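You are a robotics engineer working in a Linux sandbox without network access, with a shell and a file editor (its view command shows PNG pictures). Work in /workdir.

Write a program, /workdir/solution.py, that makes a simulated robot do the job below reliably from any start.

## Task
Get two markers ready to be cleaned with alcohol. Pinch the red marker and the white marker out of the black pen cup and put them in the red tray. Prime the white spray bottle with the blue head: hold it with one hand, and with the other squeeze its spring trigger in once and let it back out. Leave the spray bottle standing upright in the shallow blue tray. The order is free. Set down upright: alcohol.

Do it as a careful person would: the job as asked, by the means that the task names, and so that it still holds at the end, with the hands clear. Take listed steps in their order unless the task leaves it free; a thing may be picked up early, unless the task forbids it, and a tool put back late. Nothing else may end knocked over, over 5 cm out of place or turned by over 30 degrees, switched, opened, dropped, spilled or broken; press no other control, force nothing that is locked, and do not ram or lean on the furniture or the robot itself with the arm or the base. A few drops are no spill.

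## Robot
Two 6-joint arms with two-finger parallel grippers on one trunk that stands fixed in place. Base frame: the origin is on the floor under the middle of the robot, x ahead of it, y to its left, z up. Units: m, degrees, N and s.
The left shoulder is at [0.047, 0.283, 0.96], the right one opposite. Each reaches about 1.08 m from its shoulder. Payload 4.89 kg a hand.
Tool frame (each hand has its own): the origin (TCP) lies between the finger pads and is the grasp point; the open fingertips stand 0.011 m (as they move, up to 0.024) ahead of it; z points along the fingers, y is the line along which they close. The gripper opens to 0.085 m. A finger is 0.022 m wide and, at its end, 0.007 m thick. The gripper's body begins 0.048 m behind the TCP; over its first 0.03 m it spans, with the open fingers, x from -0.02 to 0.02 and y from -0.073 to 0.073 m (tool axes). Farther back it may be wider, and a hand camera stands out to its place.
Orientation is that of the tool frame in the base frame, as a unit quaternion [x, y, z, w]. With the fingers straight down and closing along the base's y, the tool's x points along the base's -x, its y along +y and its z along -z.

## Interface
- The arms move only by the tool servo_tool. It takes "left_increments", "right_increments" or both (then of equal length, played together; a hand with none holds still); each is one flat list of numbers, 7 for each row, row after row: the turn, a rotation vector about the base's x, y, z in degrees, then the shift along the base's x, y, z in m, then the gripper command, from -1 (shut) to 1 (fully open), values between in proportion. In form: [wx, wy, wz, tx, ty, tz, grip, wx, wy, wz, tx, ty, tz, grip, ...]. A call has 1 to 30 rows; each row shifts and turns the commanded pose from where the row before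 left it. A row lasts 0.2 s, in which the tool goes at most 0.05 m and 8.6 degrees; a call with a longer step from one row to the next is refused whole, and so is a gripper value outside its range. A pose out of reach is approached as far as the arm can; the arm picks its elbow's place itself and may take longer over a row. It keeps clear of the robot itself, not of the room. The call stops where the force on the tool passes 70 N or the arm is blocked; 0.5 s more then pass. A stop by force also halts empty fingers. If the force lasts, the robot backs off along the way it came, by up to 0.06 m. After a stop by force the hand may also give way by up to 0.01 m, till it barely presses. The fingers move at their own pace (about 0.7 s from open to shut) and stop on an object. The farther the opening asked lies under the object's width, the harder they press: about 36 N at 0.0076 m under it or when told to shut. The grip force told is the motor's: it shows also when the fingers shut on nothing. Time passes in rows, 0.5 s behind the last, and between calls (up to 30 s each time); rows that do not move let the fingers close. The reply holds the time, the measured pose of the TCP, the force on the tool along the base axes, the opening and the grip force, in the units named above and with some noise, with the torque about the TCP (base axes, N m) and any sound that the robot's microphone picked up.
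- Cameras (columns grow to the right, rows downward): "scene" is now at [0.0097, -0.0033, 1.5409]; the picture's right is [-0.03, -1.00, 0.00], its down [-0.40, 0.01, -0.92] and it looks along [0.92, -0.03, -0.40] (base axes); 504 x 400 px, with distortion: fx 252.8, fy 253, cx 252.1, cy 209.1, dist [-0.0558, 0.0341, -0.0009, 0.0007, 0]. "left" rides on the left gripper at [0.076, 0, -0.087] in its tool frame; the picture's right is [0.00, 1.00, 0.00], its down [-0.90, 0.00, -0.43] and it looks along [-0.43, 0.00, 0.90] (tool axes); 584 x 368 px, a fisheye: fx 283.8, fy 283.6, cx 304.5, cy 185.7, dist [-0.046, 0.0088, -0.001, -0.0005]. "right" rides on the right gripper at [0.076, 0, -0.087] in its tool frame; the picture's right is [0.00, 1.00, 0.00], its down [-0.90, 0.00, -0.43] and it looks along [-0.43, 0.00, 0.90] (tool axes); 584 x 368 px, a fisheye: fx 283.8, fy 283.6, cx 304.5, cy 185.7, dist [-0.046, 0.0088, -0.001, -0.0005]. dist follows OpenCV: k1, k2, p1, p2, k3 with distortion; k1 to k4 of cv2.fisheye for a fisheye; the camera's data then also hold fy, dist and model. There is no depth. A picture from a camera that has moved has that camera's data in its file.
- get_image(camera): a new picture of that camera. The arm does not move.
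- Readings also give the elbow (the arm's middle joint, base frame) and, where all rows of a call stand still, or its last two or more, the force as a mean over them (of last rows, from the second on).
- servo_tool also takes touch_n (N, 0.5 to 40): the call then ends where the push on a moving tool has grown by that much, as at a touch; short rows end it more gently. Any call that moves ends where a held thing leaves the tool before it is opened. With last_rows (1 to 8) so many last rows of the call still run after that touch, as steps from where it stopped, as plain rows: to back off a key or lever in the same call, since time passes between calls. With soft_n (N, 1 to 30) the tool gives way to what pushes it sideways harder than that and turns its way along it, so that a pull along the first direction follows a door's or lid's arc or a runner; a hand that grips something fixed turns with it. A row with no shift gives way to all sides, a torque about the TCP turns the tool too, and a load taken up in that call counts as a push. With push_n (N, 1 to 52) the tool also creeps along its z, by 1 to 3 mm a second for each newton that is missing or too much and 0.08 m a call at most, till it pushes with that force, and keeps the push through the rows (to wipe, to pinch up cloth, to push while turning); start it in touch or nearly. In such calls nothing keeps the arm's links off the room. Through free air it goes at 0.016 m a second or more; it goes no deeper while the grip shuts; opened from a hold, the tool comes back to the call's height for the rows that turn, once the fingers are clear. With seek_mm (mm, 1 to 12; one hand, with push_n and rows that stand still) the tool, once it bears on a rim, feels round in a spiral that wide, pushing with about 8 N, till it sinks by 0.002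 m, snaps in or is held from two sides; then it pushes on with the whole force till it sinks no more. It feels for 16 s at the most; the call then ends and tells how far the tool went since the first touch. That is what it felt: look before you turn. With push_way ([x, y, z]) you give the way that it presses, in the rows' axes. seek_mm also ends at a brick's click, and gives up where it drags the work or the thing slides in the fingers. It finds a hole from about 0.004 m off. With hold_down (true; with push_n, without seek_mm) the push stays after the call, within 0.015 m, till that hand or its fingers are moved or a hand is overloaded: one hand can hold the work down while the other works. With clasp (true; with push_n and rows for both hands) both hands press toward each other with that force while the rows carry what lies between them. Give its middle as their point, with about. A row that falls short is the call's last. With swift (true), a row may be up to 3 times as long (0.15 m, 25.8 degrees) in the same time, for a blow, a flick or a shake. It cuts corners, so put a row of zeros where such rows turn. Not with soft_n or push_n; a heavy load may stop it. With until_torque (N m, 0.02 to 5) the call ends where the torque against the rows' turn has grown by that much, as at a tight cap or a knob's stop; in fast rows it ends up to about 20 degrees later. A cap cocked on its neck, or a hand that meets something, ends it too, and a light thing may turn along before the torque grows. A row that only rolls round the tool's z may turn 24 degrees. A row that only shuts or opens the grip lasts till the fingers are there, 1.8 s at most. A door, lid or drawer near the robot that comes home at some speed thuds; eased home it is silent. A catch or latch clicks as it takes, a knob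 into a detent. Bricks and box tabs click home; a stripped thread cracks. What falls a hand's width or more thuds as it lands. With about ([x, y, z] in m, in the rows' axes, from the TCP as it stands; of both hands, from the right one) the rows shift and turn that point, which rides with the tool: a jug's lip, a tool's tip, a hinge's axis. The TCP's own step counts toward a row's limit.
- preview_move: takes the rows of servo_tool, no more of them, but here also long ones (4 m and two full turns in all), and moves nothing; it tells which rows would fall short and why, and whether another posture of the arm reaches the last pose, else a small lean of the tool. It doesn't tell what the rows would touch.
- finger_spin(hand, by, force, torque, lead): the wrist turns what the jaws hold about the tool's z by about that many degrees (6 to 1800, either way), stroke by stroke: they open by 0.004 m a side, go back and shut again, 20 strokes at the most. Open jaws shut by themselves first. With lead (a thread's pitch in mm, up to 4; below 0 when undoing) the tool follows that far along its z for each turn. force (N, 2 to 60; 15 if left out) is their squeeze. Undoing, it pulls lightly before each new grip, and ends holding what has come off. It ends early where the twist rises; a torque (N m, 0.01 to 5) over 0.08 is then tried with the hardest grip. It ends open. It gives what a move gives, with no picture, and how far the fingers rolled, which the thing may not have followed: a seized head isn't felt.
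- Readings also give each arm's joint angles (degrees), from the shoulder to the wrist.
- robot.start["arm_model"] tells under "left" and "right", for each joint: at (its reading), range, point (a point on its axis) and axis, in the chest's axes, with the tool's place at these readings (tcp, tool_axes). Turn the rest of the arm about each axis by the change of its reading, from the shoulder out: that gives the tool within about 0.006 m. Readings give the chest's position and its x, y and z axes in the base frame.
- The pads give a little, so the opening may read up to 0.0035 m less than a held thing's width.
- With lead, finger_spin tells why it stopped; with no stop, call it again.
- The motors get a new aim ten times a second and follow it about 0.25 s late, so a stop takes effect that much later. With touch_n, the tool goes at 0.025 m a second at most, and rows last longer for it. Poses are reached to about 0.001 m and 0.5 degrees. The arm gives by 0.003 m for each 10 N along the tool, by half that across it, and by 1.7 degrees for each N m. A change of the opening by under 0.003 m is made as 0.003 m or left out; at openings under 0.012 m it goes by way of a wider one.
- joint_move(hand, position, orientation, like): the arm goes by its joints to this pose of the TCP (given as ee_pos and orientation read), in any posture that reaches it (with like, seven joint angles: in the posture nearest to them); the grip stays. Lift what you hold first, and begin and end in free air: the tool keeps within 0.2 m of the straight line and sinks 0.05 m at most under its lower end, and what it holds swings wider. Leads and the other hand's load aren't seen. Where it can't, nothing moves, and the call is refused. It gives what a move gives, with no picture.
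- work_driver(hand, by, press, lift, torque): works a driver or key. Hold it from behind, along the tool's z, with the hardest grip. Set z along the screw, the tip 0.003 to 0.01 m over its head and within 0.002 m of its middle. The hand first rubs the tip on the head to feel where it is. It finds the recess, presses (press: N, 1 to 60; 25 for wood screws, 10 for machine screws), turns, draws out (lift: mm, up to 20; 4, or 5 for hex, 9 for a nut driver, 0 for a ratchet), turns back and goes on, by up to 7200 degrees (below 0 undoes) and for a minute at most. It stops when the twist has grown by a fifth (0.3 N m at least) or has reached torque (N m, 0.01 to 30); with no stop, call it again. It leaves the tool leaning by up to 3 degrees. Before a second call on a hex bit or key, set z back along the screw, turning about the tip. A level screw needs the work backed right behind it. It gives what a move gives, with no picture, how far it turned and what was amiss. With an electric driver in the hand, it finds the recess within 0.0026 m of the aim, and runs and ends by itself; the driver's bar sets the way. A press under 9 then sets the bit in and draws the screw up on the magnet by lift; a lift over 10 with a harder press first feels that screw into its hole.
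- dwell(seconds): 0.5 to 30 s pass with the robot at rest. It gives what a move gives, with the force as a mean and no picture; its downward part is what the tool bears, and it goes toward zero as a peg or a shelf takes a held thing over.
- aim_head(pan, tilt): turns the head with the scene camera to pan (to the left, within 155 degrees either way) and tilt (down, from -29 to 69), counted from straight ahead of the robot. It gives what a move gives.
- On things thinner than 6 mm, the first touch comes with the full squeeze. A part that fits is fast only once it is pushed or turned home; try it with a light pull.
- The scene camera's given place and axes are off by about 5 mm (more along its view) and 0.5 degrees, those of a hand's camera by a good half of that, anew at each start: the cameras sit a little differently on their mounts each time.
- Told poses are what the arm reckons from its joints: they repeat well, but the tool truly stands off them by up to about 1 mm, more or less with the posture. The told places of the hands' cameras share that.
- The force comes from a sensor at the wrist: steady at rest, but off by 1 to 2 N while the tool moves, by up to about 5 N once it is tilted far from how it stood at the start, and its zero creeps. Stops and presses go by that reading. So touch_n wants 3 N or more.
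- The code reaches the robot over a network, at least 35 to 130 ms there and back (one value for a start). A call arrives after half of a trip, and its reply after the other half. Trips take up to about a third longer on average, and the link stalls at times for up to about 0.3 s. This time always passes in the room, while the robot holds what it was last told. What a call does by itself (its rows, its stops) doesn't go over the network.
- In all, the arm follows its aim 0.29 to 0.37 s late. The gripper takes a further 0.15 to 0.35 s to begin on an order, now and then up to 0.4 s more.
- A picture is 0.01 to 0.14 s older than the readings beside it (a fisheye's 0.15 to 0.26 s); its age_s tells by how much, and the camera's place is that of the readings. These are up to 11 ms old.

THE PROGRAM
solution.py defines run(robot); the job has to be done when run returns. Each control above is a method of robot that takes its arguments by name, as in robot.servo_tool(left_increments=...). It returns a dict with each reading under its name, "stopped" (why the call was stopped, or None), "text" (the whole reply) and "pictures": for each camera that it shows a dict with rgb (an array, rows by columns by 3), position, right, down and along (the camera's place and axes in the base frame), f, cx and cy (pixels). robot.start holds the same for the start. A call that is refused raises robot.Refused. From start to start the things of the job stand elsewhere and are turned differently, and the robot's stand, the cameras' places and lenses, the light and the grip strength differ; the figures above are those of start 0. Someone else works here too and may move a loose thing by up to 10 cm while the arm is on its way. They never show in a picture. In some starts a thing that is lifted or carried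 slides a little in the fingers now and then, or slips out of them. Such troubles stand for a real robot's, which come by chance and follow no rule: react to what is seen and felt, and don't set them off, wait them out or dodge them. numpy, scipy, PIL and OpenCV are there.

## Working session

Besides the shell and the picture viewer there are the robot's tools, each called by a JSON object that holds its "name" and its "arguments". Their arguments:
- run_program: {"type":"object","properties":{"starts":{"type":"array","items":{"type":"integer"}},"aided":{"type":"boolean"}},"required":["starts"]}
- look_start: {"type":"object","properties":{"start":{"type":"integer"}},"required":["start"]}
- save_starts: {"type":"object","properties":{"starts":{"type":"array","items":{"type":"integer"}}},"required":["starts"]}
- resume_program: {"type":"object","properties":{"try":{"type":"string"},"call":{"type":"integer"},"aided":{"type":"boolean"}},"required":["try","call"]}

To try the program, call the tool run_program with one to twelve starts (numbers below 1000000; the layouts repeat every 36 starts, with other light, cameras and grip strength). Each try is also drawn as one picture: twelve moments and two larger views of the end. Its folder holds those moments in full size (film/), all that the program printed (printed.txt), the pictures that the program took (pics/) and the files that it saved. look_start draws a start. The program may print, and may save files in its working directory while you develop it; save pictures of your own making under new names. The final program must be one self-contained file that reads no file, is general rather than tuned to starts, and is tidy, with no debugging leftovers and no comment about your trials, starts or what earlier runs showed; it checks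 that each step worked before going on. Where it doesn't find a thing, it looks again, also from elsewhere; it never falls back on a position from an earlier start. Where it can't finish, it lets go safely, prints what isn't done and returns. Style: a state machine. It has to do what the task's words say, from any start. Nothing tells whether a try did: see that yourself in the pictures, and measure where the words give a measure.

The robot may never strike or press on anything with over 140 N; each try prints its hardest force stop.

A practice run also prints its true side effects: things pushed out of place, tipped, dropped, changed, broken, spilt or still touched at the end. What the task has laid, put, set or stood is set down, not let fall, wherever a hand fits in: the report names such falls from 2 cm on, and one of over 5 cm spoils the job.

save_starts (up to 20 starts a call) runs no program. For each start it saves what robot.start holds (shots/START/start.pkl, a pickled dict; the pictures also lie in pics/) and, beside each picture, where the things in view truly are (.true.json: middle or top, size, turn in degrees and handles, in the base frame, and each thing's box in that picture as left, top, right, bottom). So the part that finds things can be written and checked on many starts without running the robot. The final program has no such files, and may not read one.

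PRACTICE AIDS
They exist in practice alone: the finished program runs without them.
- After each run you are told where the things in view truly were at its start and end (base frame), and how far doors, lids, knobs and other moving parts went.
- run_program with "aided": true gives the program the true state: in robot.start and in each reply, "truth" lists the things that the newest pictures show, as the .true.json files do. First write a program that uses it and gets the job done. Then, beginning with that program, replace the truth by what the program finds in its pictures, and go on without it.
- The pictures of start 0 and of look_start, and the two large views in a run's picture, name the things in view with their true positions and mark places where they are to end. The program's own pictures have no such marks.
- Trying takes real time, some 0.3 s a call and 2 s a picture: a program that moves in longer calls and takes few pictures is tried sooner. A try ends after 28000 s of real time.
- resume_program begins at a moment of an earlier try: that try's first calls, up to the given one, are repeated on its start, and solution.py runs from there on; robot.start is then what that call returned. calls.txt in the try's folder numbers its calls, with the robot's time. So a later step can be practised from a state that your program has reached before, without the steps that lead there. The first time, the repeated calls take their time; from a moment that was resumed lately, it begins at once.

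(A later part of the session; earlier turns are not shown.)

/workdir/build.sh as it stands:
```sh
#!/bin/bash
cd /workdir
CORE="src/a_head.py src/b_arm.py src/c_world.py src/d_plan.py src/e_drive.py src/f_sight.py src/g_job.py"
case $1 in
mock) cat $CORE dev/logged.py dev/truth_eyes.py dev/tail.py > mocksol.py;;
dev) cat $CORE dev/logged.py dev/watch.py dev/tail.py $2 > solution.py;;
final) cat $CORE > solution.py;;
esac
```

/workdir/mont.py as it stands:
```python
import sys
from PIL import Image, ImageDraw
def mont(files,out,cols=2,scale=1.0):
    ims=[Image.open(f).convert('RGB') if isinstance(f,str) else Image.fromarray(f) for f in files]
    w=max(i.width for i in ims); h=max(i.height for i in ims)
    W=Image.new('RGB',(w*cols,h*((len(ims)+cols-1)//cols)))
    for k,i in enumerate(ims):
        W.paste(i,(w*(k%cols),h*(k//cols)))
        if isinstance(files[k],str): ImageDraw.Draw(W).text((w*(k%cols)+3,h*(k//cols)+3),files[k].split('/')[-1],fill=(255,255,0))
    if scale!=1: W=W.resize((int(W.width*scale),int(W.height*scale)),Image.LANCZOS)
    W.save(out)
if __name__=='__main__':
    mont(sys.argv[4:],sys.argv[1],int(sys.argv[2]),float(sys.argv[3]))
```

{"name": "run_program", "arguments": {"starts": [124,1092,1001,1002,1003,1004,1005,1006,1007,1008,1009,1010], "aided": true}}

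```text
start 124: the program ran to its end; ended at 548 s after 181 calls; force stops 0; side effects: none; picture: runs/042_start124/film.png
truly, at the start (base frame, m): alcohol sprayer middle [0.683, 0.094, 1.156], turned -23.0 degrees; alcohol sprayer trigger middle [0.656, 0.105, 1.217], turned to -0.0 degrees (shut 0.0, open 20.0); drip tray top [0.851, -0.426, 1.054], turned -31.0 degrees; marker pen middle [0.824, 0.18, 1.129], turned 0.0 degrees; red tray middle [0.671, 0.449, 1.067], turned -78.0 degrees; marker pen middle [0.803, 0.192, 1.129], turned 0.0 degrees; pen cup middle [0.81, 0.18, 1.097], turned 0.0 degrees
truly, at the end (base frame, m): alcohol sprayer middle [0.845, -0.412, 1.16], turned -120.0 degrees; alcohol sprayer trigger middle [0.86, -0.387, 1.221], turned to -0.0 degrees (shut 0.0, open 20.0); drip tray top [0.851, -0.426, 1.054], turned -31.0 degrees; marker pen middle [0.65, 0.443, 1.061], turned -130.0 degrees; red tray middle [0.671, 0.449, 1.067], turned -78.0 degrees; marker pen middle [0.687, 0.453, 1.061], turned 10.0 degrees
truly, parts that move: alcohol sprayer trigger turns from 0 (shut) to 20 (open) degrees: -0 at the start, -0 to 20 on the way, -0 at the end
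Both markers lie in the red tray, and the primed spray bottle stands in the blue tray.

start 1092: the program ran to its end; ended at 630 s after 210 calls; force stops 0; side effects: none; picture: runs/042_start1092/film.png
truly, at the start (base frame, m): alcohol sprayer middle [0.421, -0.461, 1.156], turned -88.0 degrees; alcohol sprayer trigger middle [0.42, -0.431, 1.217], turned to -0.0 degrees (shut 0.0, open 20.0); drip tray top [0.55, -0.824, 1.054], turned -92.0 degrees; marker pen middle [0.675, -0.42, 1.129], turned -45.0 degrees; red tray middle [0.95, -0.233, 1.067], turned -13.0 degrees; marker pen middle [0.668, -0.396, 1.129], turned -45.0 degrees
truly, at the end (base frame, m): alcohol sprayer middle [0.563, -0.814, 1.16], turned -174.0 degrees; alcohol sprayer trigger middle [0.592, -0.812, 1.221], turned to -0.0 degrees (shut 0.0, open 20.0); drip tray top [0.55, -0.824, 1.054], turned -92.0 degrees; marker pen middle [0.952, -0.211, 1.061], turned 76.0 degrees; red tray middle [0.951, -0.228, 1.067], turned -14.0 degrees; marker pen middle [0.945, -0.246, 1.061], turned 79.0 degrees
truly, parts that move: alcohol sprayer trigger turns from 0 (shut) to 20 (open) degrees: -0 at the start, -0 to 20 on the way, -0 at the end
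Both markers lie in the red tray, and the primed spray bottle stands in the blue tray.

start 1001: the program ran to its end; ended at 599 s after 210 calls; force stops 0; side effects: none; picture: runs/042_start1001/film.png
truly, at the start (base frame, m): alcohol sprayer middle [0.762, -0.055, 1.156], turned 142.0 degrees; alcohol sprayer trigger middle [0.786, -0.073, 1.217], turned to -0.0 degrees (shut 0.0, open 20.0); drip tray top [0.928, -0.327, 1.054], turned -133.0 degrees; marker pen middle [0.774, 0.18, 1.129], turned 0.0 degrees; red tray middle [0.649, 0.497, 1.067], turned -50.0 degrees; marker pen middle [0.753, 0.192, 1.129], turned 0.0 degrees; pen cup middle [0.76, 0.18, 1.097], turned 0.0 degrees
truly, at the end (base frame, m): alcohol sprayer middle [0.937, -0.326, 1.16], turned 128.0 degrees; alcohol sprayer trigger middle [0.956, -0.349, 1.221], turned to -0.0 degrees (shut 0.0, open 20.0); drip tray top [0.928, -0.327, 1.054], turned -133.0 degrees; marker pen middle [0.631, 0.483, 1.061], turned -140.0 degrees; red tray middle [0.649, 0.497, 1.067], turned -50.0 degrees; marker pen middle [0.656, 0.502, 1.061], turned 41.0 degrees
truly, parts that move: alcohol sprayer trigger turns from 0 (shut) to 20 (open) degrees: -0 at the start, -0 to 20 on the way, -0 at the end
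LAY_MARKER: the white marker slipped out of the left hand
Both markers lie in the red tray, and the primed spray bottle stands in the blue tray.

start 1002: the program ran to its end; ended at 563 s after 185 calls; force stops 0; side effects: none; picture: runs/042_start1002/film.png
truly, at the start (base frame, m): alcohol sprayer middle [1.044, -0.159, 1.156], turned 71.0 degrees; alcohol sprayer trigger middle [1.034, -0.187, 1.217], turned to -0.0 degrees (shut 0.0, open 20.0); drip tray top [0.67, -0.383, 1.054], turned 80.0 degrees; marker pen middle [0.824, 0.13, 1.129], turned 0.0 degrees; red tray middle [0.925, 0.455, 1.067], turned -105.0 degrees; marker pen middle [0.803, 0.142, 1.129], turned 0.0 degrees; wet resin figure middle [0.677, -0.344, 1.08], turned -100.0 degrees; pen cup middle [0.81, 0.13, 1.097], turned 0.0 degrees
truly, at the end (base frame, m): alcohol sprayer middle [0.662, -0.393, 1.16], turned -2.0 degrees; alcohol sprayer trigger middle [0.632, -0.392, 1.221], turned to -0.0 degrees (shut 0.0, open 20.0); drip tray top [0.67, -0.383, 1.054], turned 80.0 degrees; marker pen middle [0.944, 0.449, 1.061], turned 165.0 degrees; red tray middle [0.921, 0.456, 1.067], turned -105.0 degrees; marker pen middle [0.902, 0.463, 1.061], turned -18.0 degrees
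truly, parts that move: alcohol sprayer trigger turns from 0 (shut) to 20 (open) degrees: -0 at the start, -0 to 20 on the way, -0 at the end
Both markers lie in the red tray, and the primed spray bottle stands in the blue tray.

start 1003: the program ran to its end; ended at 420 s after 145 calls; force stops 0; side effects: none; picture: runs/042_start1003/film.png
truly, at the start (base frame, m): alcohol sprayer middle [0.885, -0.135, 1.156], turned 178.0 degrees; drip tray top [0.807, -0.311, 1.054], turned 74.0 degrees; marker pen middle [0.824, 0.13, 1.129], turned 0.0 degrees; red tray middle [0.874, 0.364, 1.067], turned -136.0 degrees; marker pen middle [0.803, 0.142, 1.129], turned 0.0 degrees
truly, at the end (base frame, m): alcohol sprayer middle [0.811, -0.322, 1.16], turned 172.0 degrees; alcohol sprayer trigger middle [0.841, -0.326, 1.221], turned to -0.0 degrees (shut 0.0, open 20.0); drip tray top [0.807, -0.311, 1.054], turned 74.0 degrees; marker pen middle [0.888, 0.347, 1.061], turned -49.0 degrees; red tray middle [0.874, 0.364, 1.067], turned -136.0 degrees; marker pen middle [0.861, 0.376, 1.061], turned -47.0 degrees
truly, parts that move: alcohol sprayer trigger turns from 0 (shut) to 20 (open) degrees: -0 at the start, -0 to 20 on the way, -0 at the end
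Both markers lie in the red tray, and the primed spray bottle stands in the blue tray.

start 1004: the program ran to its end; ended at 445 s after 151 calls; force stops 0; side effects: none; picture: runs/042_start1004/film.png
truly, at the start (base frame, m): alcohol sprayer middle [0.676, -0.159, 1.156], turned -121.0 degrees; alcohol sprayer trigger middle [0.691, -0.133, 1.217], turned to -0.0 degrees (shut 0.0, open 20.0); drip tray top [0.784, -0.477, 1.054], turned -52.0 degrees; marker pen middle [0.774, 0.08, 1.129], turned 0.0 degrees; red tray middle [0.797, 0.379, 1.067], turned -107.0 degrees; marker pen middle [0.753, 0.092, 1.129], turned 0.0 degrees; pen cup middle [0.76, 0.08, 1.097], turned 0.0 degrees
truly, at the end (base frame, m): alcohol sprayer middle [0.787, -0.465, 1.16], turned -150.0 degrees; alcohol sprayer trigger middle [0.813, -0.45, 1.221], turned to -0.0 degrees (shut 0.0, open 20.0); drip tray top [0.784, -0.477, 1.054], turned -52.0 degrees; marker pen middle [0.816, 0.372, 1.061], turned -18.0 degrees; red tray middle [0.797, 0.379, 1.067], turned -107.0 degrees; marker pen middle [0.78, 0.384, 1.061], turned 166.0 degrees
truly, parts that move: alcohol sprayer trigger turns from 0 (shut) to 20 (open) degrees: -0 at the start, -0 to 20 on the way, -0 at the end
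Both markers lie in the red tray, and the primed spray bottle stands in the blue tray.

start 1005: the program ran to its end; ended at 589 s after 194 calls; force stops 0; side effects: none; picture: runs/042_start1005/film.png
truly, at the start (base frame, m): alcohol sprayer middle [0.995, -0.18, 1.156], turned 87.0 degrees; alcohol sprayer trigger middle [0.993, -0.21, 1.217], turned to -0.0 degrees (shut 0.0, open 20.0); drip tray top [0.693, -0.291, 1.054], turned -129.0 degrees; marker pen middle [0.824, 0.13, 1.129], turned 0.0 degrees; red tray middle [1.006, 0.425, 1.067], turned 61.0 degrees; marker pen middle [0.803, 0.142, 1.129], turned 0.0 degrees; wet resin figure middle [0.668, -0.322, 1.08], turned 51.0 degrees; drip tray middle [0.693, -0.291, 1.062], turned -129.0 degrees; wet resin figure middle [0.731, -0.244, 1.08], turned 51.0 degrees; pen cup middle [0.81, 0.13, 1.097], turned 0.0 degrees
truly, at the end (base frame, m): alcohol sprayer middle [0.71, -0.29, 1.16], turned 148.0 degrees; alcohol sprayer trigger middle [0.735, -0.306, 1.221], turned to -0.0 degrees (shut 0.0, open 20.0); drip tray top [0.693, -0.291, 1.054], turned -129.0 degrees; marker pen middle [0.994, 0.435, 1.061], turned 159.0 degrees; red tray middle [1.006, 0.425, 1.067], turned 62.0 degrees; marker pen middle [1.018, 0.413, 1.061], turned -42.0 degrees
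truly, parts that move: alcohol sprayer trigger turns from 0 (shut) to 20 (open) degrees: -0 at the start, -0 to 20 on the way, -0 at the end
Both markers lie in the red tray, and the primed spray bottle stands in the blue tray.

start 1006: the program ran to its end; ended at 848 s after 272 calls; force stops 0; side effects: none; picture: runs/042_start1006/film.png
truly, at the start (base frame, m): alcohol sprayer middle [0.854, -0.179, 1.156], turned 22.0 degrees; alcohol sprayer trigger middle [0.827, -0.191, 1.217], turned to -0.0 degrees (shut 0.0, open 20.0); marker pen middle [0.874, 0.18, 1.129], turned 0.0 degrees; red tray middle [0.747, 0.445, 1.067], turned -152.0 degrees; marker pen middle [0.853, 0.192, 1.129], turned 0.0 degrees
truly, at the end (base frame, m): alcohol sprayer middle [0.905, -0.429, 1.16], turned -114.0 degrees; alcohol sprayer trigger middle [0.917, -0.402, 1.221], turned to -0.0 degrees (shut 0.0, open 20.0); drip tray top [0.909, -0.443, 1.054], turned -19.0 degrees; marker pen middle [0.757, 0.425, 1.061], turned -62.0 degrees; red tray middle [0.747, 0.445, 1.067], turned -152.0 degrees; marker pen middle [0.739, 0.459, 1.061], turned -62.0 degrees
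truly, parts that move: alcohol sprayer trigger turns from 0 (shut) to 20 (open) degrees: -0 at the start, -0 to 20 on the way, -0 at the end
TAKE_BOTTLE: the spray bottle is not where it was
MEASURE: the spray bottle is not where it should be
STAND_BOTTLE: the spray bottle has slid far in the right hand
Both markers lie in the red tray, and the primed spray bottle stands in the blue tray.

start 1007: the program ran to its end; ended at 568 s after 187 calls; force stops 0; side effects: none; picture: runs/042_start1007/film.png
truly, at the start (base frame, m): alcohol sprayer middle [0.991, -0.094, 1.156], turned -64.0 degrees; alcohol sprayer trigger middle [0.978, -0.067, 1.217], turned to -0.0 degrees (shut 0.0, open 20.0); drip tray top [0.597, -0.298, 1.054], turned -153.0 degrees; marker pen middle [0.774, 0.18, 1.129], turned 0.0 degrees; red tray middle [0.809, 0.522, 1.067], turned -98.0 degrees; marker pen middle [0.753, 0.192, 1.129], turned 0.0 degrees; wet resin figure middle [0.561, -0.316, 1.08], turned 27.0 degrees; drip tray middle [0.597, -0.298, 1.062], turned -153.0 degrees; wet resin figure middle [0.651, -0.271, 1.08], turned 27.0 degrees; pen cup middle [0.76, 0.18, 1.097], turned 0.0 degrees
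truly, at the end (base frame, m): alcohol sprayer middle [0.601, -0.285, 1.16], turned -63.0 degrees; alcohol sprayer trigger middle [0.588, -0.258, 1.221], turned to -0.0 degrees (shut 0.0, open 20.0); drip tray top [0.597, -0.298, 1.054], turned -153.0 degrees; marker pen middle [0.833, 0.519, 1.061], turned 175.0 degrees; red tray middle [0.809, 0.522, 1.067], turned -98.0 degrees; marker pen middle [0.793, 0.525, 1.061], turned -9.0 degrees; wet resin figure middle [0.561, -0.316, 1.08], turned 27.0 degrees
truly, parts that move: alcohol sprayer trigger turns from 0 (shut) to 20 (open) degrees: -0 at the start, -0 to 20 on the way, -0 at the end
Both markers lie in the red tray, and the primed spray bottle stands in the blue tray.

start 1008: the program ran to its end; ended at 448 s after 151 calls; force stops 0; side effects: none; picture: runs/042_start1008/film.png
truly, at the start (base frame, m): alcohol sprayer middle [0.686, 0.008, 1.156], turned 61.0 degrees; alcohol sprayer trigger middle [0.672, -0.018, 1.217], turned to -0.0 degrees (shut 0.0, open 20.0); drip tray top [0.688, -0.376, 1.054], turned -63.0 degrees; marker pen middle [0.824, 0.13, 1.129], turned 0.0 degrees; red tray middle [0.914, 0.451, 1.067], turned 163.0 degrees; marker pen middle [0.803, 0.142, 1.129], turned 0.0 degrees; wet resin figure middle [0.661, -0.322, 1.08], turned 117.0 degrees
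truly, at the end (base frame, m): alcohol sprayer middle [0.678, -0.371, 1.16], turned 27.0 degrees; alcohol sprayer trigger middle [0.651, -0.385, 1.221], turned to -0.0 degrees (shut 0.0, open 20.0); drip tray top [0.688, -0.376, 1.054], turned -63.0 degrees; marker pen middle [0.921, 0.475, 1.061], turned -108.0 degrees; red tray middle [0.914, 0.451, 1.067], turned 163.0 degrees; marker pen middle [0.907, 0.43, 1.061], turned -109.0 degrees
truly, parts that move: alcohol sprayer trigger turns from 0 (shut) to 20 (open) degrees: -0 at the start, -0 to 20 on the way, -0 at the end
Both markers lie in the red tray, and the primed spray bottle stands in the blue tray.

start 1009: the program ran to its end; ended at 469 s after 153 calls; force stops 0; side effects: none; picture: runs/042_start1009/film.png
truly, at the start (base frame, m): alcohol sprayer middle [0.926, -0.051, 1.156], turned 44.0 degrees; alcohol sprayer trigger middle [0.905, -0.072, 1.217], turned to -0.0 degrees (shut 0.0, open 20.0); drip tray top [0.695, -0.234, 1.054], turned 47.0 degrees; marker pen middle [0.824, 0.08, 1.129], turned 0.0 degrees; red tray middle [0.855, 0.287, 1.067], turned 155.0 degrees; marker pen middle [0.803, 0.092, 1.129], turned 0.0 degrees; wet resin figure middle [0.654, -0.278, 1.08], turned -133.0 degrees; drip tray middle [0.695, -0.234, 1.062], turned 47.0 degrees; wet resin figure middle [0.722, -0.205, 1.08], turned -133.0 degrees; pen cup middle [0.81, 0.08, 1.097], turned 0.0 degrees
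truly, at the end (base frame, m): alcohol sprayer middle [0.681, -0.238, 1.16], turned -28.0 degrees; alcohol sprayer trigger middle [0.655, -0.224, 1.221], turned to -0.0 degrees (shut 0.0, open 20.0); drip tray top [0.695, -0.234, 1.054], turned 47.0 degrees; marker pen middle [0.846, 0.27, 1.061], turned 66.0 degrees; red tray middle [0.855, 0.287, 1.067], turned 155.0 degrees; marker pen middle [0.863, 0.308, 1.061], turned -116.0 degrees
truly, parts that move: alcohol sprayer trigger turns from 0 (shut) to 20 (open) degrees: -0 at the start, -0 to 20 on the way, -0 at the end
Both markers lie in the red tray, and the primed spray bottle stands in the blue tray.

start 1010: the program ran to its end; ended at 545 s after 180 calls; force stops 0; side effects: none; picture: runs/042_start1010/film.png
truly, at the start (base frame, m): alcohol sprayer middle [0.904, 0.023, 1.156], turned 115.0 degrees; alcohol sprayer trigger middle [0.917, -0.004, 1.217], turned to -0.0 degrees (shut 0.0, open 20.0); drip tray top [0.717, -0.282, 1.054], turned 128.0 degrees; marker pen middle [0.824, 0.18, 1.129], turned 0.0 degrees; red tray middle [0.634, 0.419, 1.067], turned -145.0 degrees; marker pen middle [0.803, 0.192, 1.129], turned 0.0 degrees; wet resin figure middle [0.693, -0.25, 1.08], turned -52.0 degrees
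truly, at the end (base frame, m): alcohol sprayer middle [0.73, -0.286, 1.16], turned -144.0 degrees; alcohol sprayer trigger middle [0.754, -0.268, 1.221], turned to -0.0 degrees (shut 0.0, open 20.0); drip tray top [0.717, -0.282, 1.054], turned 128.0 degrees; marker pen middle [0.623, 0.436, 1.061], turned 123.0 degrees; red tray middle [0.634, 0.419, 1.067], turned -145.0 degrees; marker pen middle [0.647, 0.4, 1.061], turned -57.0 degrees
truly, parts that move: alcohol sprayer trigger turns from 0 (shut) to 20 (open) degrees: -0 at the start, -0 to 20 on the way, -0 at the end
Both markers lie in the red tray, and the primed spray bottle stands in the blue tray.
```

```bash
cd /workdir; ./build.sh final; R=$(ls -d runs/*_start1010 | tail -1 | cut -c6-8); for d in runs/${R}_start*; do echo "# $d"; grep -v "^  \[\|^      \|cpu" $d/log.txt | grep -A4 "== stand_bottle" | grep "hold slide\|moved? blue" | cut -c1-60; grep SETBACK $d/log.txt; done
```

```text
# runs/042_start1001
  * hold slide 0 here 0.54 slid 0.53 swung 0.53 dist [0.29, 
  * hold slide 0 here 0.53 slid 0.51 swung 0.51 dist [0.38, 
  * moved? blue tray False 0.79/1.00 d3
SETBACK the white marker slipped out of the left hand
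# runs/042_start1002
  * hold slide 0 here 0.51 slid 0.50 swung 0.51 dist [0.37, 
  * moved? blue tray False 0.73/0.88 d3
# runs/042_start1003
  * hold slide 0 here 0.57 slid 0.55 swung 0.56 dist [0.47, 
  * moved? blue tray False 0.81/0.89 d2
# runs/042_start1004
  * hold slide 0 here 0.60 slid 0.58 swung 0.61 dist [0.47, 
  * moved? blue tray False 0.89/0.88 d7
# runs/042_start1005
  * hold slide 7 here 0.51 slid 0.57 swung 0.57 dist [0.48, 
  * hold slide 0 here 0.50 slid 0.54 swung 0.54 dist [0.48, 
  * moved? blue tray False 0.83/0.95 d1
# runs/042_start1006
  * hold slide 0 here 0.55 slid 0.56 swung 0.56 dist [0.29, 
  * hold slide 0 here 0.47 slid 0.48 swung 0.48 dist [0.63, 
  * moved? blue tray False 0.81/1.00 d8
SETBACK the spray bottle is not where it was
SETBACK the spray bottle is not where it should be
SETBACK the spray bottle has slid far in the right hand
# runs/042_start1007
  * hold slide 0 here 0.48 slid 0.47 swung 0.48 dist [0.36, 
  * moved? blue tray False 0.86/0.88 d1
# runs/042_start1008
  * hold slide 0 here 0.59 slid 0.59 swung 0.60 dist [0.47, 
  * moved? blue tray False 0.87/0.88 d4
# runs/042_start1009
  * hold slide 0 here 0.54 slid 0.54 swung 0.55 dist [0.37, 
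  * moved? blue tray False 0.85/0.62 d4
# runs/042_start1010
  * hold slide 0 here 0.56 slid 0.55 swung 0.57 dist [0.29, 
  * moved? blue tray False 0.84/0.88 d2
# runs/042_start1092
  * hold slide 0 here 0.56 slid 0.56 swung 0.56 dist [0.3, 0
  * hold slide 0 here 0.40 slid 0.39 swung 0.40 dist [1.25, 
  * moved? blue tray False 0.00/0.00 d0
# runs/042_start124
  * hold slide 0 here 0.50 slid 0.47 swung 0.49 dist [0.3, 0
  * hold slide 0 here 0.48 slid 0.48 swung 0.48 dist [0.48, 
  * moved? blue tray False 0.79/0.98 d4
```

```bash
cd /workdir; grep -v "cpu\|== choose" runs/042_start1006/log.txt | grep -n "" | sed -n '/not where it was/,$p' | grep -v "^[0-9]*:  \[.*\(get_image\|aim_head\)" | grep -E "==|\*|SETBACK|HOLD \[-?[0-9][0-9]" | cut -c1-150 | head -60; grep -B12 "not where it was" runs/042_start1006/log.txt | cut -c1-150
```

```text
257:SETBACK the spray bottle is not where it was
259:== recover
261:== survey
265:  * locate spray bottle [1.105, -0.361, 1.083] z[0.95, -0.3, 0.04] y163 0.32/0.95 ERR [364, -120, 33] off 563
266:  * moved? red tray False 0.63/1.00 d8
267:  * moved? pen cup False 0.87/1.00 d11
268:  * moved? blue tray False 0.58/1.00 d28
269:== measure
282:  * measure spray bottle [1.105, -0.361, 1.083] z[0.95, -0.3, 0.04] y163 - ERR [365, -165, 8] off 587
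283:SETBACK the spray bottle is not where it should be
285:== recover
286:== survey
290:  * moved? red tray False 0.63/1.00 d8
291:  * moved? pen cup False 0.89/1.00 d11
292:  * moved? blue tray False 0.59/1.00 d27
293:== search
300:  * locate spray bottle [0.769, -0.195, 1.075] z[-0.3, 0.95, 0.0] y-163 0.44/0.90 ERR [28, 0, 0] off 28
301:== measure
308:  * measure spray bottle [0.742, -0.197, 1.075] z[-0.18, 0.98, 0.0] y-170 0.39/0.96 ERR [2, -1, 0] off 4
309:== take_bottle
312:  * moved? spray bottle False 0.48/0.79 d6
319:== put_aside
324:  * hold slide 0 here 0.38 slid 0.39 swung 0.40 dist [0.36, 0.14] spray bottle [0.743, -0.198, 1.115] z[-0.18, 0.98, -0.01] y-170 - ERR [1, -2, 1]
339:== survey
343:  * moved? spray bottle False 0.47/0.88 d23
344:  * moved? red tray False 0.65/1.00 d8
345:  * moved? pen cup False 0.87/1.00 d11
346:  * moved? blue tray False 0.58/1.00 d27
347:== measure
354:  * measure spray bottle [0.782, -0.239, 1.05] z[0.0, 0.0, 1.0] y133 0.46/0.97 ERR [1, 1, 0] off 4
355:== take_bottle
360:  * moved? spray bottle False 0.57/0.67 d4
367:== stand_bottle
373:        alcohol s [0.857, -0.187, 1.163] y-56.0 t15  | HOLD [-70, -18, 17] F[-1.4, 3.2, -0.4]
375:        alcohol s [0.868, -0.203, 1.158] y-52.0 t3  | HOLD [-74, 0, 24] F[-0.6, 1.5, -0.6]
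376:SETBACK the spray bottle has slid far in the right hand
378:== recover
379:== survey
381:        alcohol s [0.869, -0.202, 1.158] y-52.0 t3  | HOLD [-73, 0, 25] F[-0.6, 1.9, -0.8]
383:        alcohol s [0.869, -0.203, 1.158] y-52.0 t3  | HOLD [-73, 0, 25] F[-0.3, 1.4, -0.5]
385:  * moved? red tray False 0.65/1.00 d8
386:  * moved? pen cup False 0.85/1.00 d9
387:  * moved? blue tray False 0.82/0.47 d30
388:== put_aside
390:        HOLD [-73, 0, 25] F[-0.1, 2.5, -1.2]
393:  * hold slide 82 here 0.05 slid 0.16 swung 0.38 dist [0.33, 0.17] spray bottle [0.872, -0.218, 1.049] z[0.02, 0.05, 1.0] y114 - ERR [0, -11, -2] 
395:        HOLD [-74, 0, 25] F[0.1, 2.3, -1.0]
397:  * hold slide 78 here 0.06 slid 0.17 swung 0.38 dist [0.33, 0.51, 0.17] spray bottle [0.872, -0.215, 1.052] z[0.01, 0.03, 1.0] y120 - ERR [0, -9,
416:== survey
420:  * moved? spray bottle False 0.54/0.90 d15
421:  * moved? red tray False 0.64/1.00 d8
422:  * moved? pen cup False 0.88/1.00 d11
423:  * moved? blue tray False 0.59/1.00 d27
424:== measure
432:  * measure spray bottle [0.736, -0.223, 1.05] z[0.0, 0.0, 1.0] y111 0.47/0.98 ERR [-1, 2, 0] off 4
433:== take_bottle
438:  * moved? spray bottle False 0.57/0.70 d4
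445:== stand_bottle
456:  * hold slide 0 here 0.47 slid 0.48 swung 0.48 dist [0.63, 0.1] spray bottle [0.901, -0.437, 1.159] z[0.0, -0.0, 1.0] y64 - ERR [-1, 1, 1] off 4
457:  * moved? blue tray False 0.81/1.00 d8
  [146] servo_tool t=422.1 [('r', 25)] L[0.5467, 0.4119, 1.5295] 0.0852/0.1 R[0.622, -0.1714, 1.3421] 0.0852/0.1 
  [147] servo_tool t=424.1 [('r', 7)] L[0.5469, 0.4119, 1.5295] 0.0852/0.1 R[0.6786, -0.1484, 1.2953] 0.0852/0.0 
  [148] get_image right
  * measure spray bottle [0.741, -0.242, 1.05] z[0.0, 0.0, 1.0] y161 0.39/0.92 ERR [0, -1, 0] off 4
   cpu 10.1
== choose
   cpu 0.0
== take_bottle
  [149] servo_tool t=440.0 [('r', 12)] L[0.5468, 0.4118, 1.5295] 0.0852/0.2 R[0.5612, -0.33, 1.4243] 0.0852/0.2 
  [150] servo_tool t=446.2 [('r', 28)] L[0.547, 0.4117, 1.5295] 0.0852/0.0 R[0.7127, -0.3242, 1.1673] 0.0852/0.1 
  [151] get_image right
  * moved? spray bottle True 0.31/0.73 d26
SETBACK the spray bottle is not where it was
```

```bash
cd /workdir; sed -n 222,268p runs/042_start1006/log.txt | cut -c1-170; ls runs/042_start1006/pics | grep png | tr '\n' ' ' | cut -c1-900; ls runs/042_start1006
```

```text
        HOLD [1, 0, 2] F[0.5, 1.6, -3.4]
  [112] servo_tool t=311.2 [('l', 14)] L[0.5471, 0.4116, 1.5304] 0.0852/0.0 R[0.8465, -0.185, 1.1647] 0.05/39.8 
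        HOLD [1, 0, 2] F[0.4, 2.1, -3.6]
  [113] servo_tool t=314.0 [('r', 9)] L[0.5472, 0.4114, 1.5304] 0.0852/0.1 R[0.7445, -0.1994, 1.1645] 0.05/39.3 
        alcohol s [0.753, -0.195, 1.19] y30.0 t0  | HOLD [-5, 0, 2] F[0.2, 1.8, -3.7]
  [114] servo_tool t=319.3 [('l', 23)] L[0.695, -0.1078, 1.2362] 0.0852/0.0 R[0.7445, -0.1995, 1.1649] 0.05/39.0 
        HOLD [-6, 0, 3] F[0.3, 2.4, -3.7]
  [115] get_image left
  [116] get_image right
  * hold slide 0 here 0.55 slid 0.56 swung 0.56 dist [0.23, 0.11] spray bottle [0.76, -0.191, 1.09] z[0.0, 0.0, 1.0] y-150 - ERR [-2, -1, 6] off 6
  [117] servo_tool t=324.5 [('l', 5)] L[0.6955, -0.1076, 1.2364] 0.0852/0.1 R[0.7446, -0.1994, 1.1648] 0.05/39.1 
        HOLD [-5, 0, 2] F[0.4, 2.3, -3.5]
  [118] servo_tool t=329.6 [('l', 22)] L[0.7456, -0.1936, 1.2368] 0.0852/0.0 R[0.7446, -0.1995, 1.1648] 0.05/39.3 
        HOLD [-5, 0, 2] F[0.5, 2.6, -3.2]
  [119] servo_tool t=332.2 [('l', 7)] L[0.7472, -0.1918, 1.237] 0.0536/39.8 R[0.7435, -0.2009, 1.1648] 0.05/39.3 
        alcohol s [0.752, -0.196, 1.19] y30.0 t1  | alcohol s [0.733, -0.208, 1.251] yNone tNone 20.0 | HOLD [-5, 0, 3] F[-2.5, -3.4, -2.8]
        TEXT ['heard: click'] ['stopped', 'text', 't', 'chest position', 'chest axes', 'head pan, tilt', 'heard', 'truth', 'pictures']
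  [120] servo_tool t=335.3 [('l', 7)] L[0.7468, -0.1922, 1.2368] 0.0852/0.1 R[0.7447, -0.1994, 1.1649] 0.05/38.5 
        alcohol s [0.753, -0.194, 1.19] y30.0 t1  | HOLD [-5, -1, 3] F[0.5, 2.2, -3.7]
  [121] servo_tool t=340.4 [('l', 22)] L[0.6957, -0.1083, 1.237] 0.0852/0.0 R[0.7446, -0.1994, 1.165] 0.05/39.5 
        HOLD [-6, 0, 3] F[0.6, 1.5, -3.1]
  [122] servo_tool t=345.6 [('l', 23)] L[0.547, 0.4125, 1.5304] 0.0852/0.1 R[0.7446, -0.1993, 1.165] 0.05/38.9 
        HOLD [-6, 0, 3] F[-0.3, 2.0, -3.1]
   cpu 4.0
== stand_bottle
   cpu 2.3
== put_aside
  [123] servo_tool t=352.8 [('l', 21)] L[0.6574, -0.0214, 1.2098] 0.0852/0.1 R[0.7447, -0.1996, 1.1649] 0.05/39.3 
        alcohol s [0.753, -0.195, 1.19] y30.0 t1  | HOLD [-6, 0, 2] F[1.1, 2.3, -3.4]
  [124] get_image left
  [125] get_image right
  * hold slide 0 here 0.55 slid 0.56 swung 0.56 dist [0.29, 0.11] spray bottle [0.76, -0.191, 1.09] z[0.0, 0.0, 1.0] y-150 - ERR [-1, 0, 6] off 7
  [126] servo_tool t=361.2 [('l', 21)] L[0.5468, 0.412, 1.5295] 0.0852/0.1 R[0.7446, -0.1993, 1.165] 0.05/39.3 
        HOLD [-6, 0, 3] F[0.5, 2.8, -3.7]
  [127] servo_tool t=367.6 [('r', 18)] L[0.547, 0.4119, 1.5294] 0.0852/0.1 R[0.7227, -0.2347, 1.1644] 0.05/39.0 
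        alcohol s [0.732, -0.237, 1.189] y-15.0 t0  | HOLD [-6, 0, 3] F[-0.2, 1.0, -3.7]
  [128] servo_tool t=369.7 [('r', 7)] L[0.547, 0.4118, 1.5294] 0.0852/0.1 R[0.7231, -0.2357, 1.1367] 0.05/39.8 
        alcohol s [0.733, -0.238, 1.162] y-15.0 t0  | HOLD [-5, 0, 3] F[-1.5, 1.4, -2.9]
  [129] servo_tool t=371.5 [('r', 15)] L[0.5469, 0.4119, 1.5295] 0.0852/0.2 R[0.723, -0.2356, 1.1309] 0.05/39.6 stopped in row 6 (right hand): the force on the tool chang
        alcohol s [0.732, -0.238, 1.156] y-15.0 t0  | HOLD [-6, 0, 2] F[-0.5, 0.7, -0.3]
  [130] servo_tool t=373.1 [('r', 5)] L[0.547, 0.4118, 1.5295] 0.0852/0.0 R[0.7231, -0.2357, 1.1312] 0.05/39.5 
        HOLD [-6, 0, 2] F[-1.1, 0.7, -3.0]
  [131] servo_tool t=375.8 [('r', 7)] L[0.5469, 0.4118, 1.5295] 0.0852/0.0 R[0.7231, -0.2357, 1.1312] 0.0852/0.1 
  [132] servo_tool t=379.0 [('r', 13)] L[0.5468, 0.4118, 1.5295] 0.0852/0.1 R[0.6363, -0.2128, 1.1461] 0.0852/0.0 
   cpu 5.8
== survey
  [133] servo_tool t=381.5 [('r', 9)] L[0.5469, 0.4118, 1.5295] 0.0852/0.1 R[0.6123, -0.2675, 1.2756] 0.0852/0.1 
000_left.png 000_right.png 000_scene.png 005_scene.png 007_scene.png 009_scene.png 012_left.png 016_left.png 020_left.png 024_left.png 026_left.png 029_left.png 031_left.png 034_left.png 038_left.png 043_right.png 047_right.png 050_right.png 056_left.png 066_right.png 067_left.png 078_scene.png 081_left.png 084_left.png 088_left.png 090_left.png 092_left.png 095_left.png 100_left.png 108_right.png 109_left.png 120_scene.png 123_left.png 125_left.png 128_left.png 134_right.png 144_left.png 145_right.png 155_left.png 156_right.png 168_scene.png 170_right.png 174_right.png 181_right.png 185_right.png 189_scene.png 191_right.png 193_right.png 198_right.png 201_scene.png 203_scene.png 205_scene.png 207_scene.png 210_right.png 212_right.png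 214_right.png 217_right.png 222_left.png 223_right.png 235_scene.png 237_right.png 239_right.png 241_right.png 245_right.png 256_scene.png 258_left.png 259
calls.txt
desk.npz
film
film.png
log.txt
pics
printed.txt
solution.py
state_004.pkl
state_006.pkl
state_008.pkl
state_010.pkl
state_013.pkl
state_016.pkl
state_019.pkl
state_021.pkl
state_023.pkl
state_025.pkl
state_027.pkl
state_030.pkl
state_033.pkl
state_036.pkl
state_038.pkl
state_042.pkl
state_049.pkl
state_050.pkl
state_059.pkl
state_062.pkl
state_064.pkl
state_067.pkl
state_069.pkl
state_071.pkl
state_073.pkl
state_077.pkl
state_084.pkl
state_085.pkl
state_094.pkl
state_097.pkl
state_099.pkl
state_101.pkl
state_106.pkl
state_115.pkl
state_116.pkl
state_124.pkl
state_125.pkl
state_136.pkl
state_138.pkl
state_142.pkl
state_148.pkl
state_151.pkl
state_155.pkl
state_157.pkl
state_159.pkl
state_163.pkl
state_166.pkl
state_168.pkl
state_170.pkl
state_172.pkl
state_174.pkl
state_176.pkl
state_178.pkl
state_180.pkl
state_185.pkl
state_186.pkl
state_197.pkl
state_199.pkl
state_201.pkl
state_203.pkl
state_207.pkl
state_217.pkl
state_219.pkl
state_220.pkl
state_222.pkl
state_234.pkl
state_236.pkl
state_238.pkl
state_241.pkl
state_245.pkl
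state_253.pkl
state_254.pkl
state_263.pkl
state_265.pkl
state_267.pkl
state_271.pkl
```

```bash
cd /workdir; grep -n "\[13[3-9]\]\|\[14[0-9]\]\|\[15[0-5]\]" -A1 runs/042_start1006/log.txt | grep -v "^--" | cut -c1-160; P=runs/042_start1006/pics; python3 mont.py m.png 3 0.9 $P/181_right.png $P/185_right.png $P/189_scene.png; cat dev/logged.py | head -60
```

```text
268:  [133] servo_tool t=381.5 [('r', 9)] L[0.5469, 0.4118, 1.5295] 0.0852/0.1 R[0.6123, -0.2675, 1.2756] 0.0852/0.1 
269:  [134] servo_tool t=384.7 [('r', 13)] L[0.5468, 0.4119, 1.5295] 0.0852/0.1 R[0.5476, -0.4114, 1.5305] 0.0852/0.1 
270:  [135] aim_head t=385.8 [] L[0.5469, 0.4119, 1.5295] 0.0852/0.0 R[0.5478, -0.4114, 1.5302] 0.0852/0.0 
271:  [136] get_image scene
272-  * moved? spray bottle False 0.30/0.87 d11
280:  [137] servo_tool t=389.8 [('r', 15)] L[0.5469, 0.4119, 1.5295] 0.0852/0.1 R[0.566, -0.2404, 1.2146] 0.0852/0.1 
281:  [138] get_image right
282:  [139] servo_tool t=391.5 [('r', 5)] L[0.5469, 0.4118, 1.5295] 0.0852/0.1 R[0.5664, -0.2402, 1.2392] 0.0852/0.0 
283:  [140] servo_tool t=397.6 [('r', 27)] L[0.5468, 0.412, 1.5295] 0.0852/0.1 R[0.7069, -0.3065, 1.5986] 0.0852/0.1 
284:  [141] servo_tool t=403.4 [('r', 26)] L[0.5469, 0.4118, 1.5295] 0.0852/0.0 R[0.7313, -0.4046, 1.2132] 0.0852/0.0 
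285:  [142] get_image right
286:  [143] servo_tool t=409.2 [('r', 25)] L[0.547, 0.4118, 1.5295] 0.0852/0.1 R[0.699, -0.4132, 1.6596] 0.0852/0.0 
287:  [144] servo_tool t=414.6 [('r', 24)] L[0.5469, 0.4118, 1.5295] 0.0852/0.1 R[0.5652, -0.3417, 1.6204] 0.0852/0.1 
288:  [145] joint_move t=416.4 [] L[0.5469, 0.4119, 1.5295] 0.0852/0.1 R[0.4367, -0.2518, 1.4879] 0.0852/0.0 
289:  [146] servo_tool t=422.1 [('r', 25)] L[0.5467, 0.4119, 1.5295] 0.0852/0.1 R[0.622, -0.1714, 1.3421] 0.0852/0.1 
290:  [147] servo_tool t=424.1 [('r', 7)] L[0.5469, 0.4119, 1.5295] 0.0852/0.1 R[0.6786, -0.1484, 1.2953] 0.0852/0.0 
291:  [148] get_image right
292-  * measure spray bottle [0.741, -0.242, 1.05] z[0.0, 0.0, 1.0] y161 0.39/0.92 ERR [0, -1, 0] off 4
297:  [149] servo_tool t=440.0 [('r', 12)] L[0.5468, 0.4118, 1.5295] 0.0852/0.2 R[0.5612, -0.33, 1.4243] 0.0852/0.2 
298:  [150] servo_tool t=446.2 [('r', 28)] L[0.547, 0.4117, 1.5295] 0.0852/0.0 R[0.7127, -0.3242, 1.1673] 0.0852/0.1 
299:  [151] get_image right
300-  * moved? spray bottle True 0.31/0.73 d26
305:  [152] servo_tool t=450.9 [('r', 19)] L[0.5469, 0.4119, 1.5295] 0.0852/0.1 R[0.6851, -0.4, 1.2091] 0.0852/0.1 
306-   cpu 0.0
308:  [153] servo_tool t=455.7 [('r', 21)] L[0.5468, 0.4119, 1.5295] 0.0852/0.1 R[0.3375, -0.3553, 1.4577] 0.0852/0.0 
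309:  [154] aim_head t=456.8 [] L[0.5469, 0.4118, 1.5295] 0.0852/0.1 R[0.3378, -0.3553, 1.4576] 0.0852/0.1 
310:  [155] get_image scene
311-  * locate spray bottle [1.105, -0.361, 1.083] z[0.95, -0.3, 0.04] y163 0.32/0.95 ERR [364, -120, 33] off 563
# ---- development only
import pickle, json
LOG = open("log.txt", "w") if __name__ != "mocksol" else None
def log(*a):
    print(*a, file=LOG, flush=True)
def true_bottle(seen):
    t = seen["alcohol sprayer"][0]; c = np.array(t["centre"])
    if "pose" in t: return t["pose"]
    if "alcohol sprayer trigger" not in seen or t["tilt"] < 1:
        return standing(c - 0.106 * UP - 0.010 * way(t["yaw"] + 180), t["yaw"] + 180)
    g = seen["alcohol sprayer trigger"][0]
    R = Rotation.align_vectors([unit(np.array(g["axis"])), unit(g["pivot"] - c)], [[0, 1, 0], unit(np.array([0.026, 0, 0.079]))])[0].as_matrix()
    return frame(c - R @ [0.010, 0, 0.106], R[:, 0], R[:, 2])
class Logged:
    def __init__(s, robot):
        s._r = robot; s.start = robot.start; s.Refused = robot.Refused; s.n = 0; s.truth = robot.start.get("truth"); s.prev = set(); s.seen = {}; s.world = None
        s.keep(s.truth)
    def keep(s, truth):
        by = {}
        for t in truth or []:
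            if "top" in t and not any("centre" in u and u["name"] == t["name"] for u in truth): t = dict(t, centre=t["top"])
            if "centre" in t: by.setdefault(t["name"], []).append(t)
        for k, v in by.items():
            if len(v) >= len(s.seen.get(k, [])) or k not in ("marker pen", "wet resin figure"): s.seen[k] = v
            else:
                old = list(s.seen[k])
                for t in v:
                    i = int(np.argmin([np.linalg.norm(np.subtract(u["centre"], t["centre"])) for u in old])); old.pop(i)
                s.seen[k] = v + old
    def __getattr__(s, name):
        f = getattr(s._r, name)
        def call(**kw):
            r = s.reply = f(**kw); s.n += 1
            s.truth = r.get("truth"); s.keep(s.truth)
            line_ = f"  [{s.n}] {name} " + (kw.get("camera", "") if name == "get_image" else f"t={r['t']} {[(k[0], len(v) // 7) for k, v in kw.items() if k.endswith('increments')]} L{r['left_ee_pos']} {r['left_grip_width']}/{r['left_grip_force']} R{r['right_ee_pos']} {r['right_grip_width']}/{r['right_grip_force']} {(r['stopped'] or '').split(';')[0]}")
            ch = []
            held = [a for a in s.world.arms if a.held] if s.world else []
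            for t in s.truth or []:
                if "centre" not in t: continue
                key = (t["name"], tuple(t["centre"]), t.get("yaw"), t.get("tilt"), t.get("now"))
                if key not in s.prev and "trigger" not in t["name"] or (t.get("now") or 0) > 1:
                    ch.append(f"{t['name'][:9]} {t['centre']} y{t.get('yaw')} t{t.get('tilt')} {t.get('now', '')}")
                s.prev.add(key)
            if held and name != "get_image" and s.seen:
                a = held[0]; R = Rotation.from_quat(r[a.name + "_orientation"]).as_matrix(); p = np.array(r[a.name + "_ee_pos"])
                mid = (a.hold @ [0.010, 0, 0.106, 1] if a.held.shape is BOTTLE else a.hold[:, 3])[:3]
                rel = min(((np.array(t["centre"]) - p) @ R - mid for t in s.seen["alcohol sprayer" if a.held.shape is BOTTLE else "marker pen"]), key=np.linalg.norm)
                ch.append(f"HOLD {np.rint(rel * 1000).astype(int).tolist()} F{r[a.name + '_wrist_force']}")
            log(line_ + ("\n        " + " | ".join(ch) if ch else ""))
            extra = [l for l in r.get("text", "").split("\n") if "sound" in l or "heard" in l or "micro" in l]
            if extra: log("        TEXT", extra, [k for k in r if "left" not in k and "right" not in k])
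            return r
        return call
```

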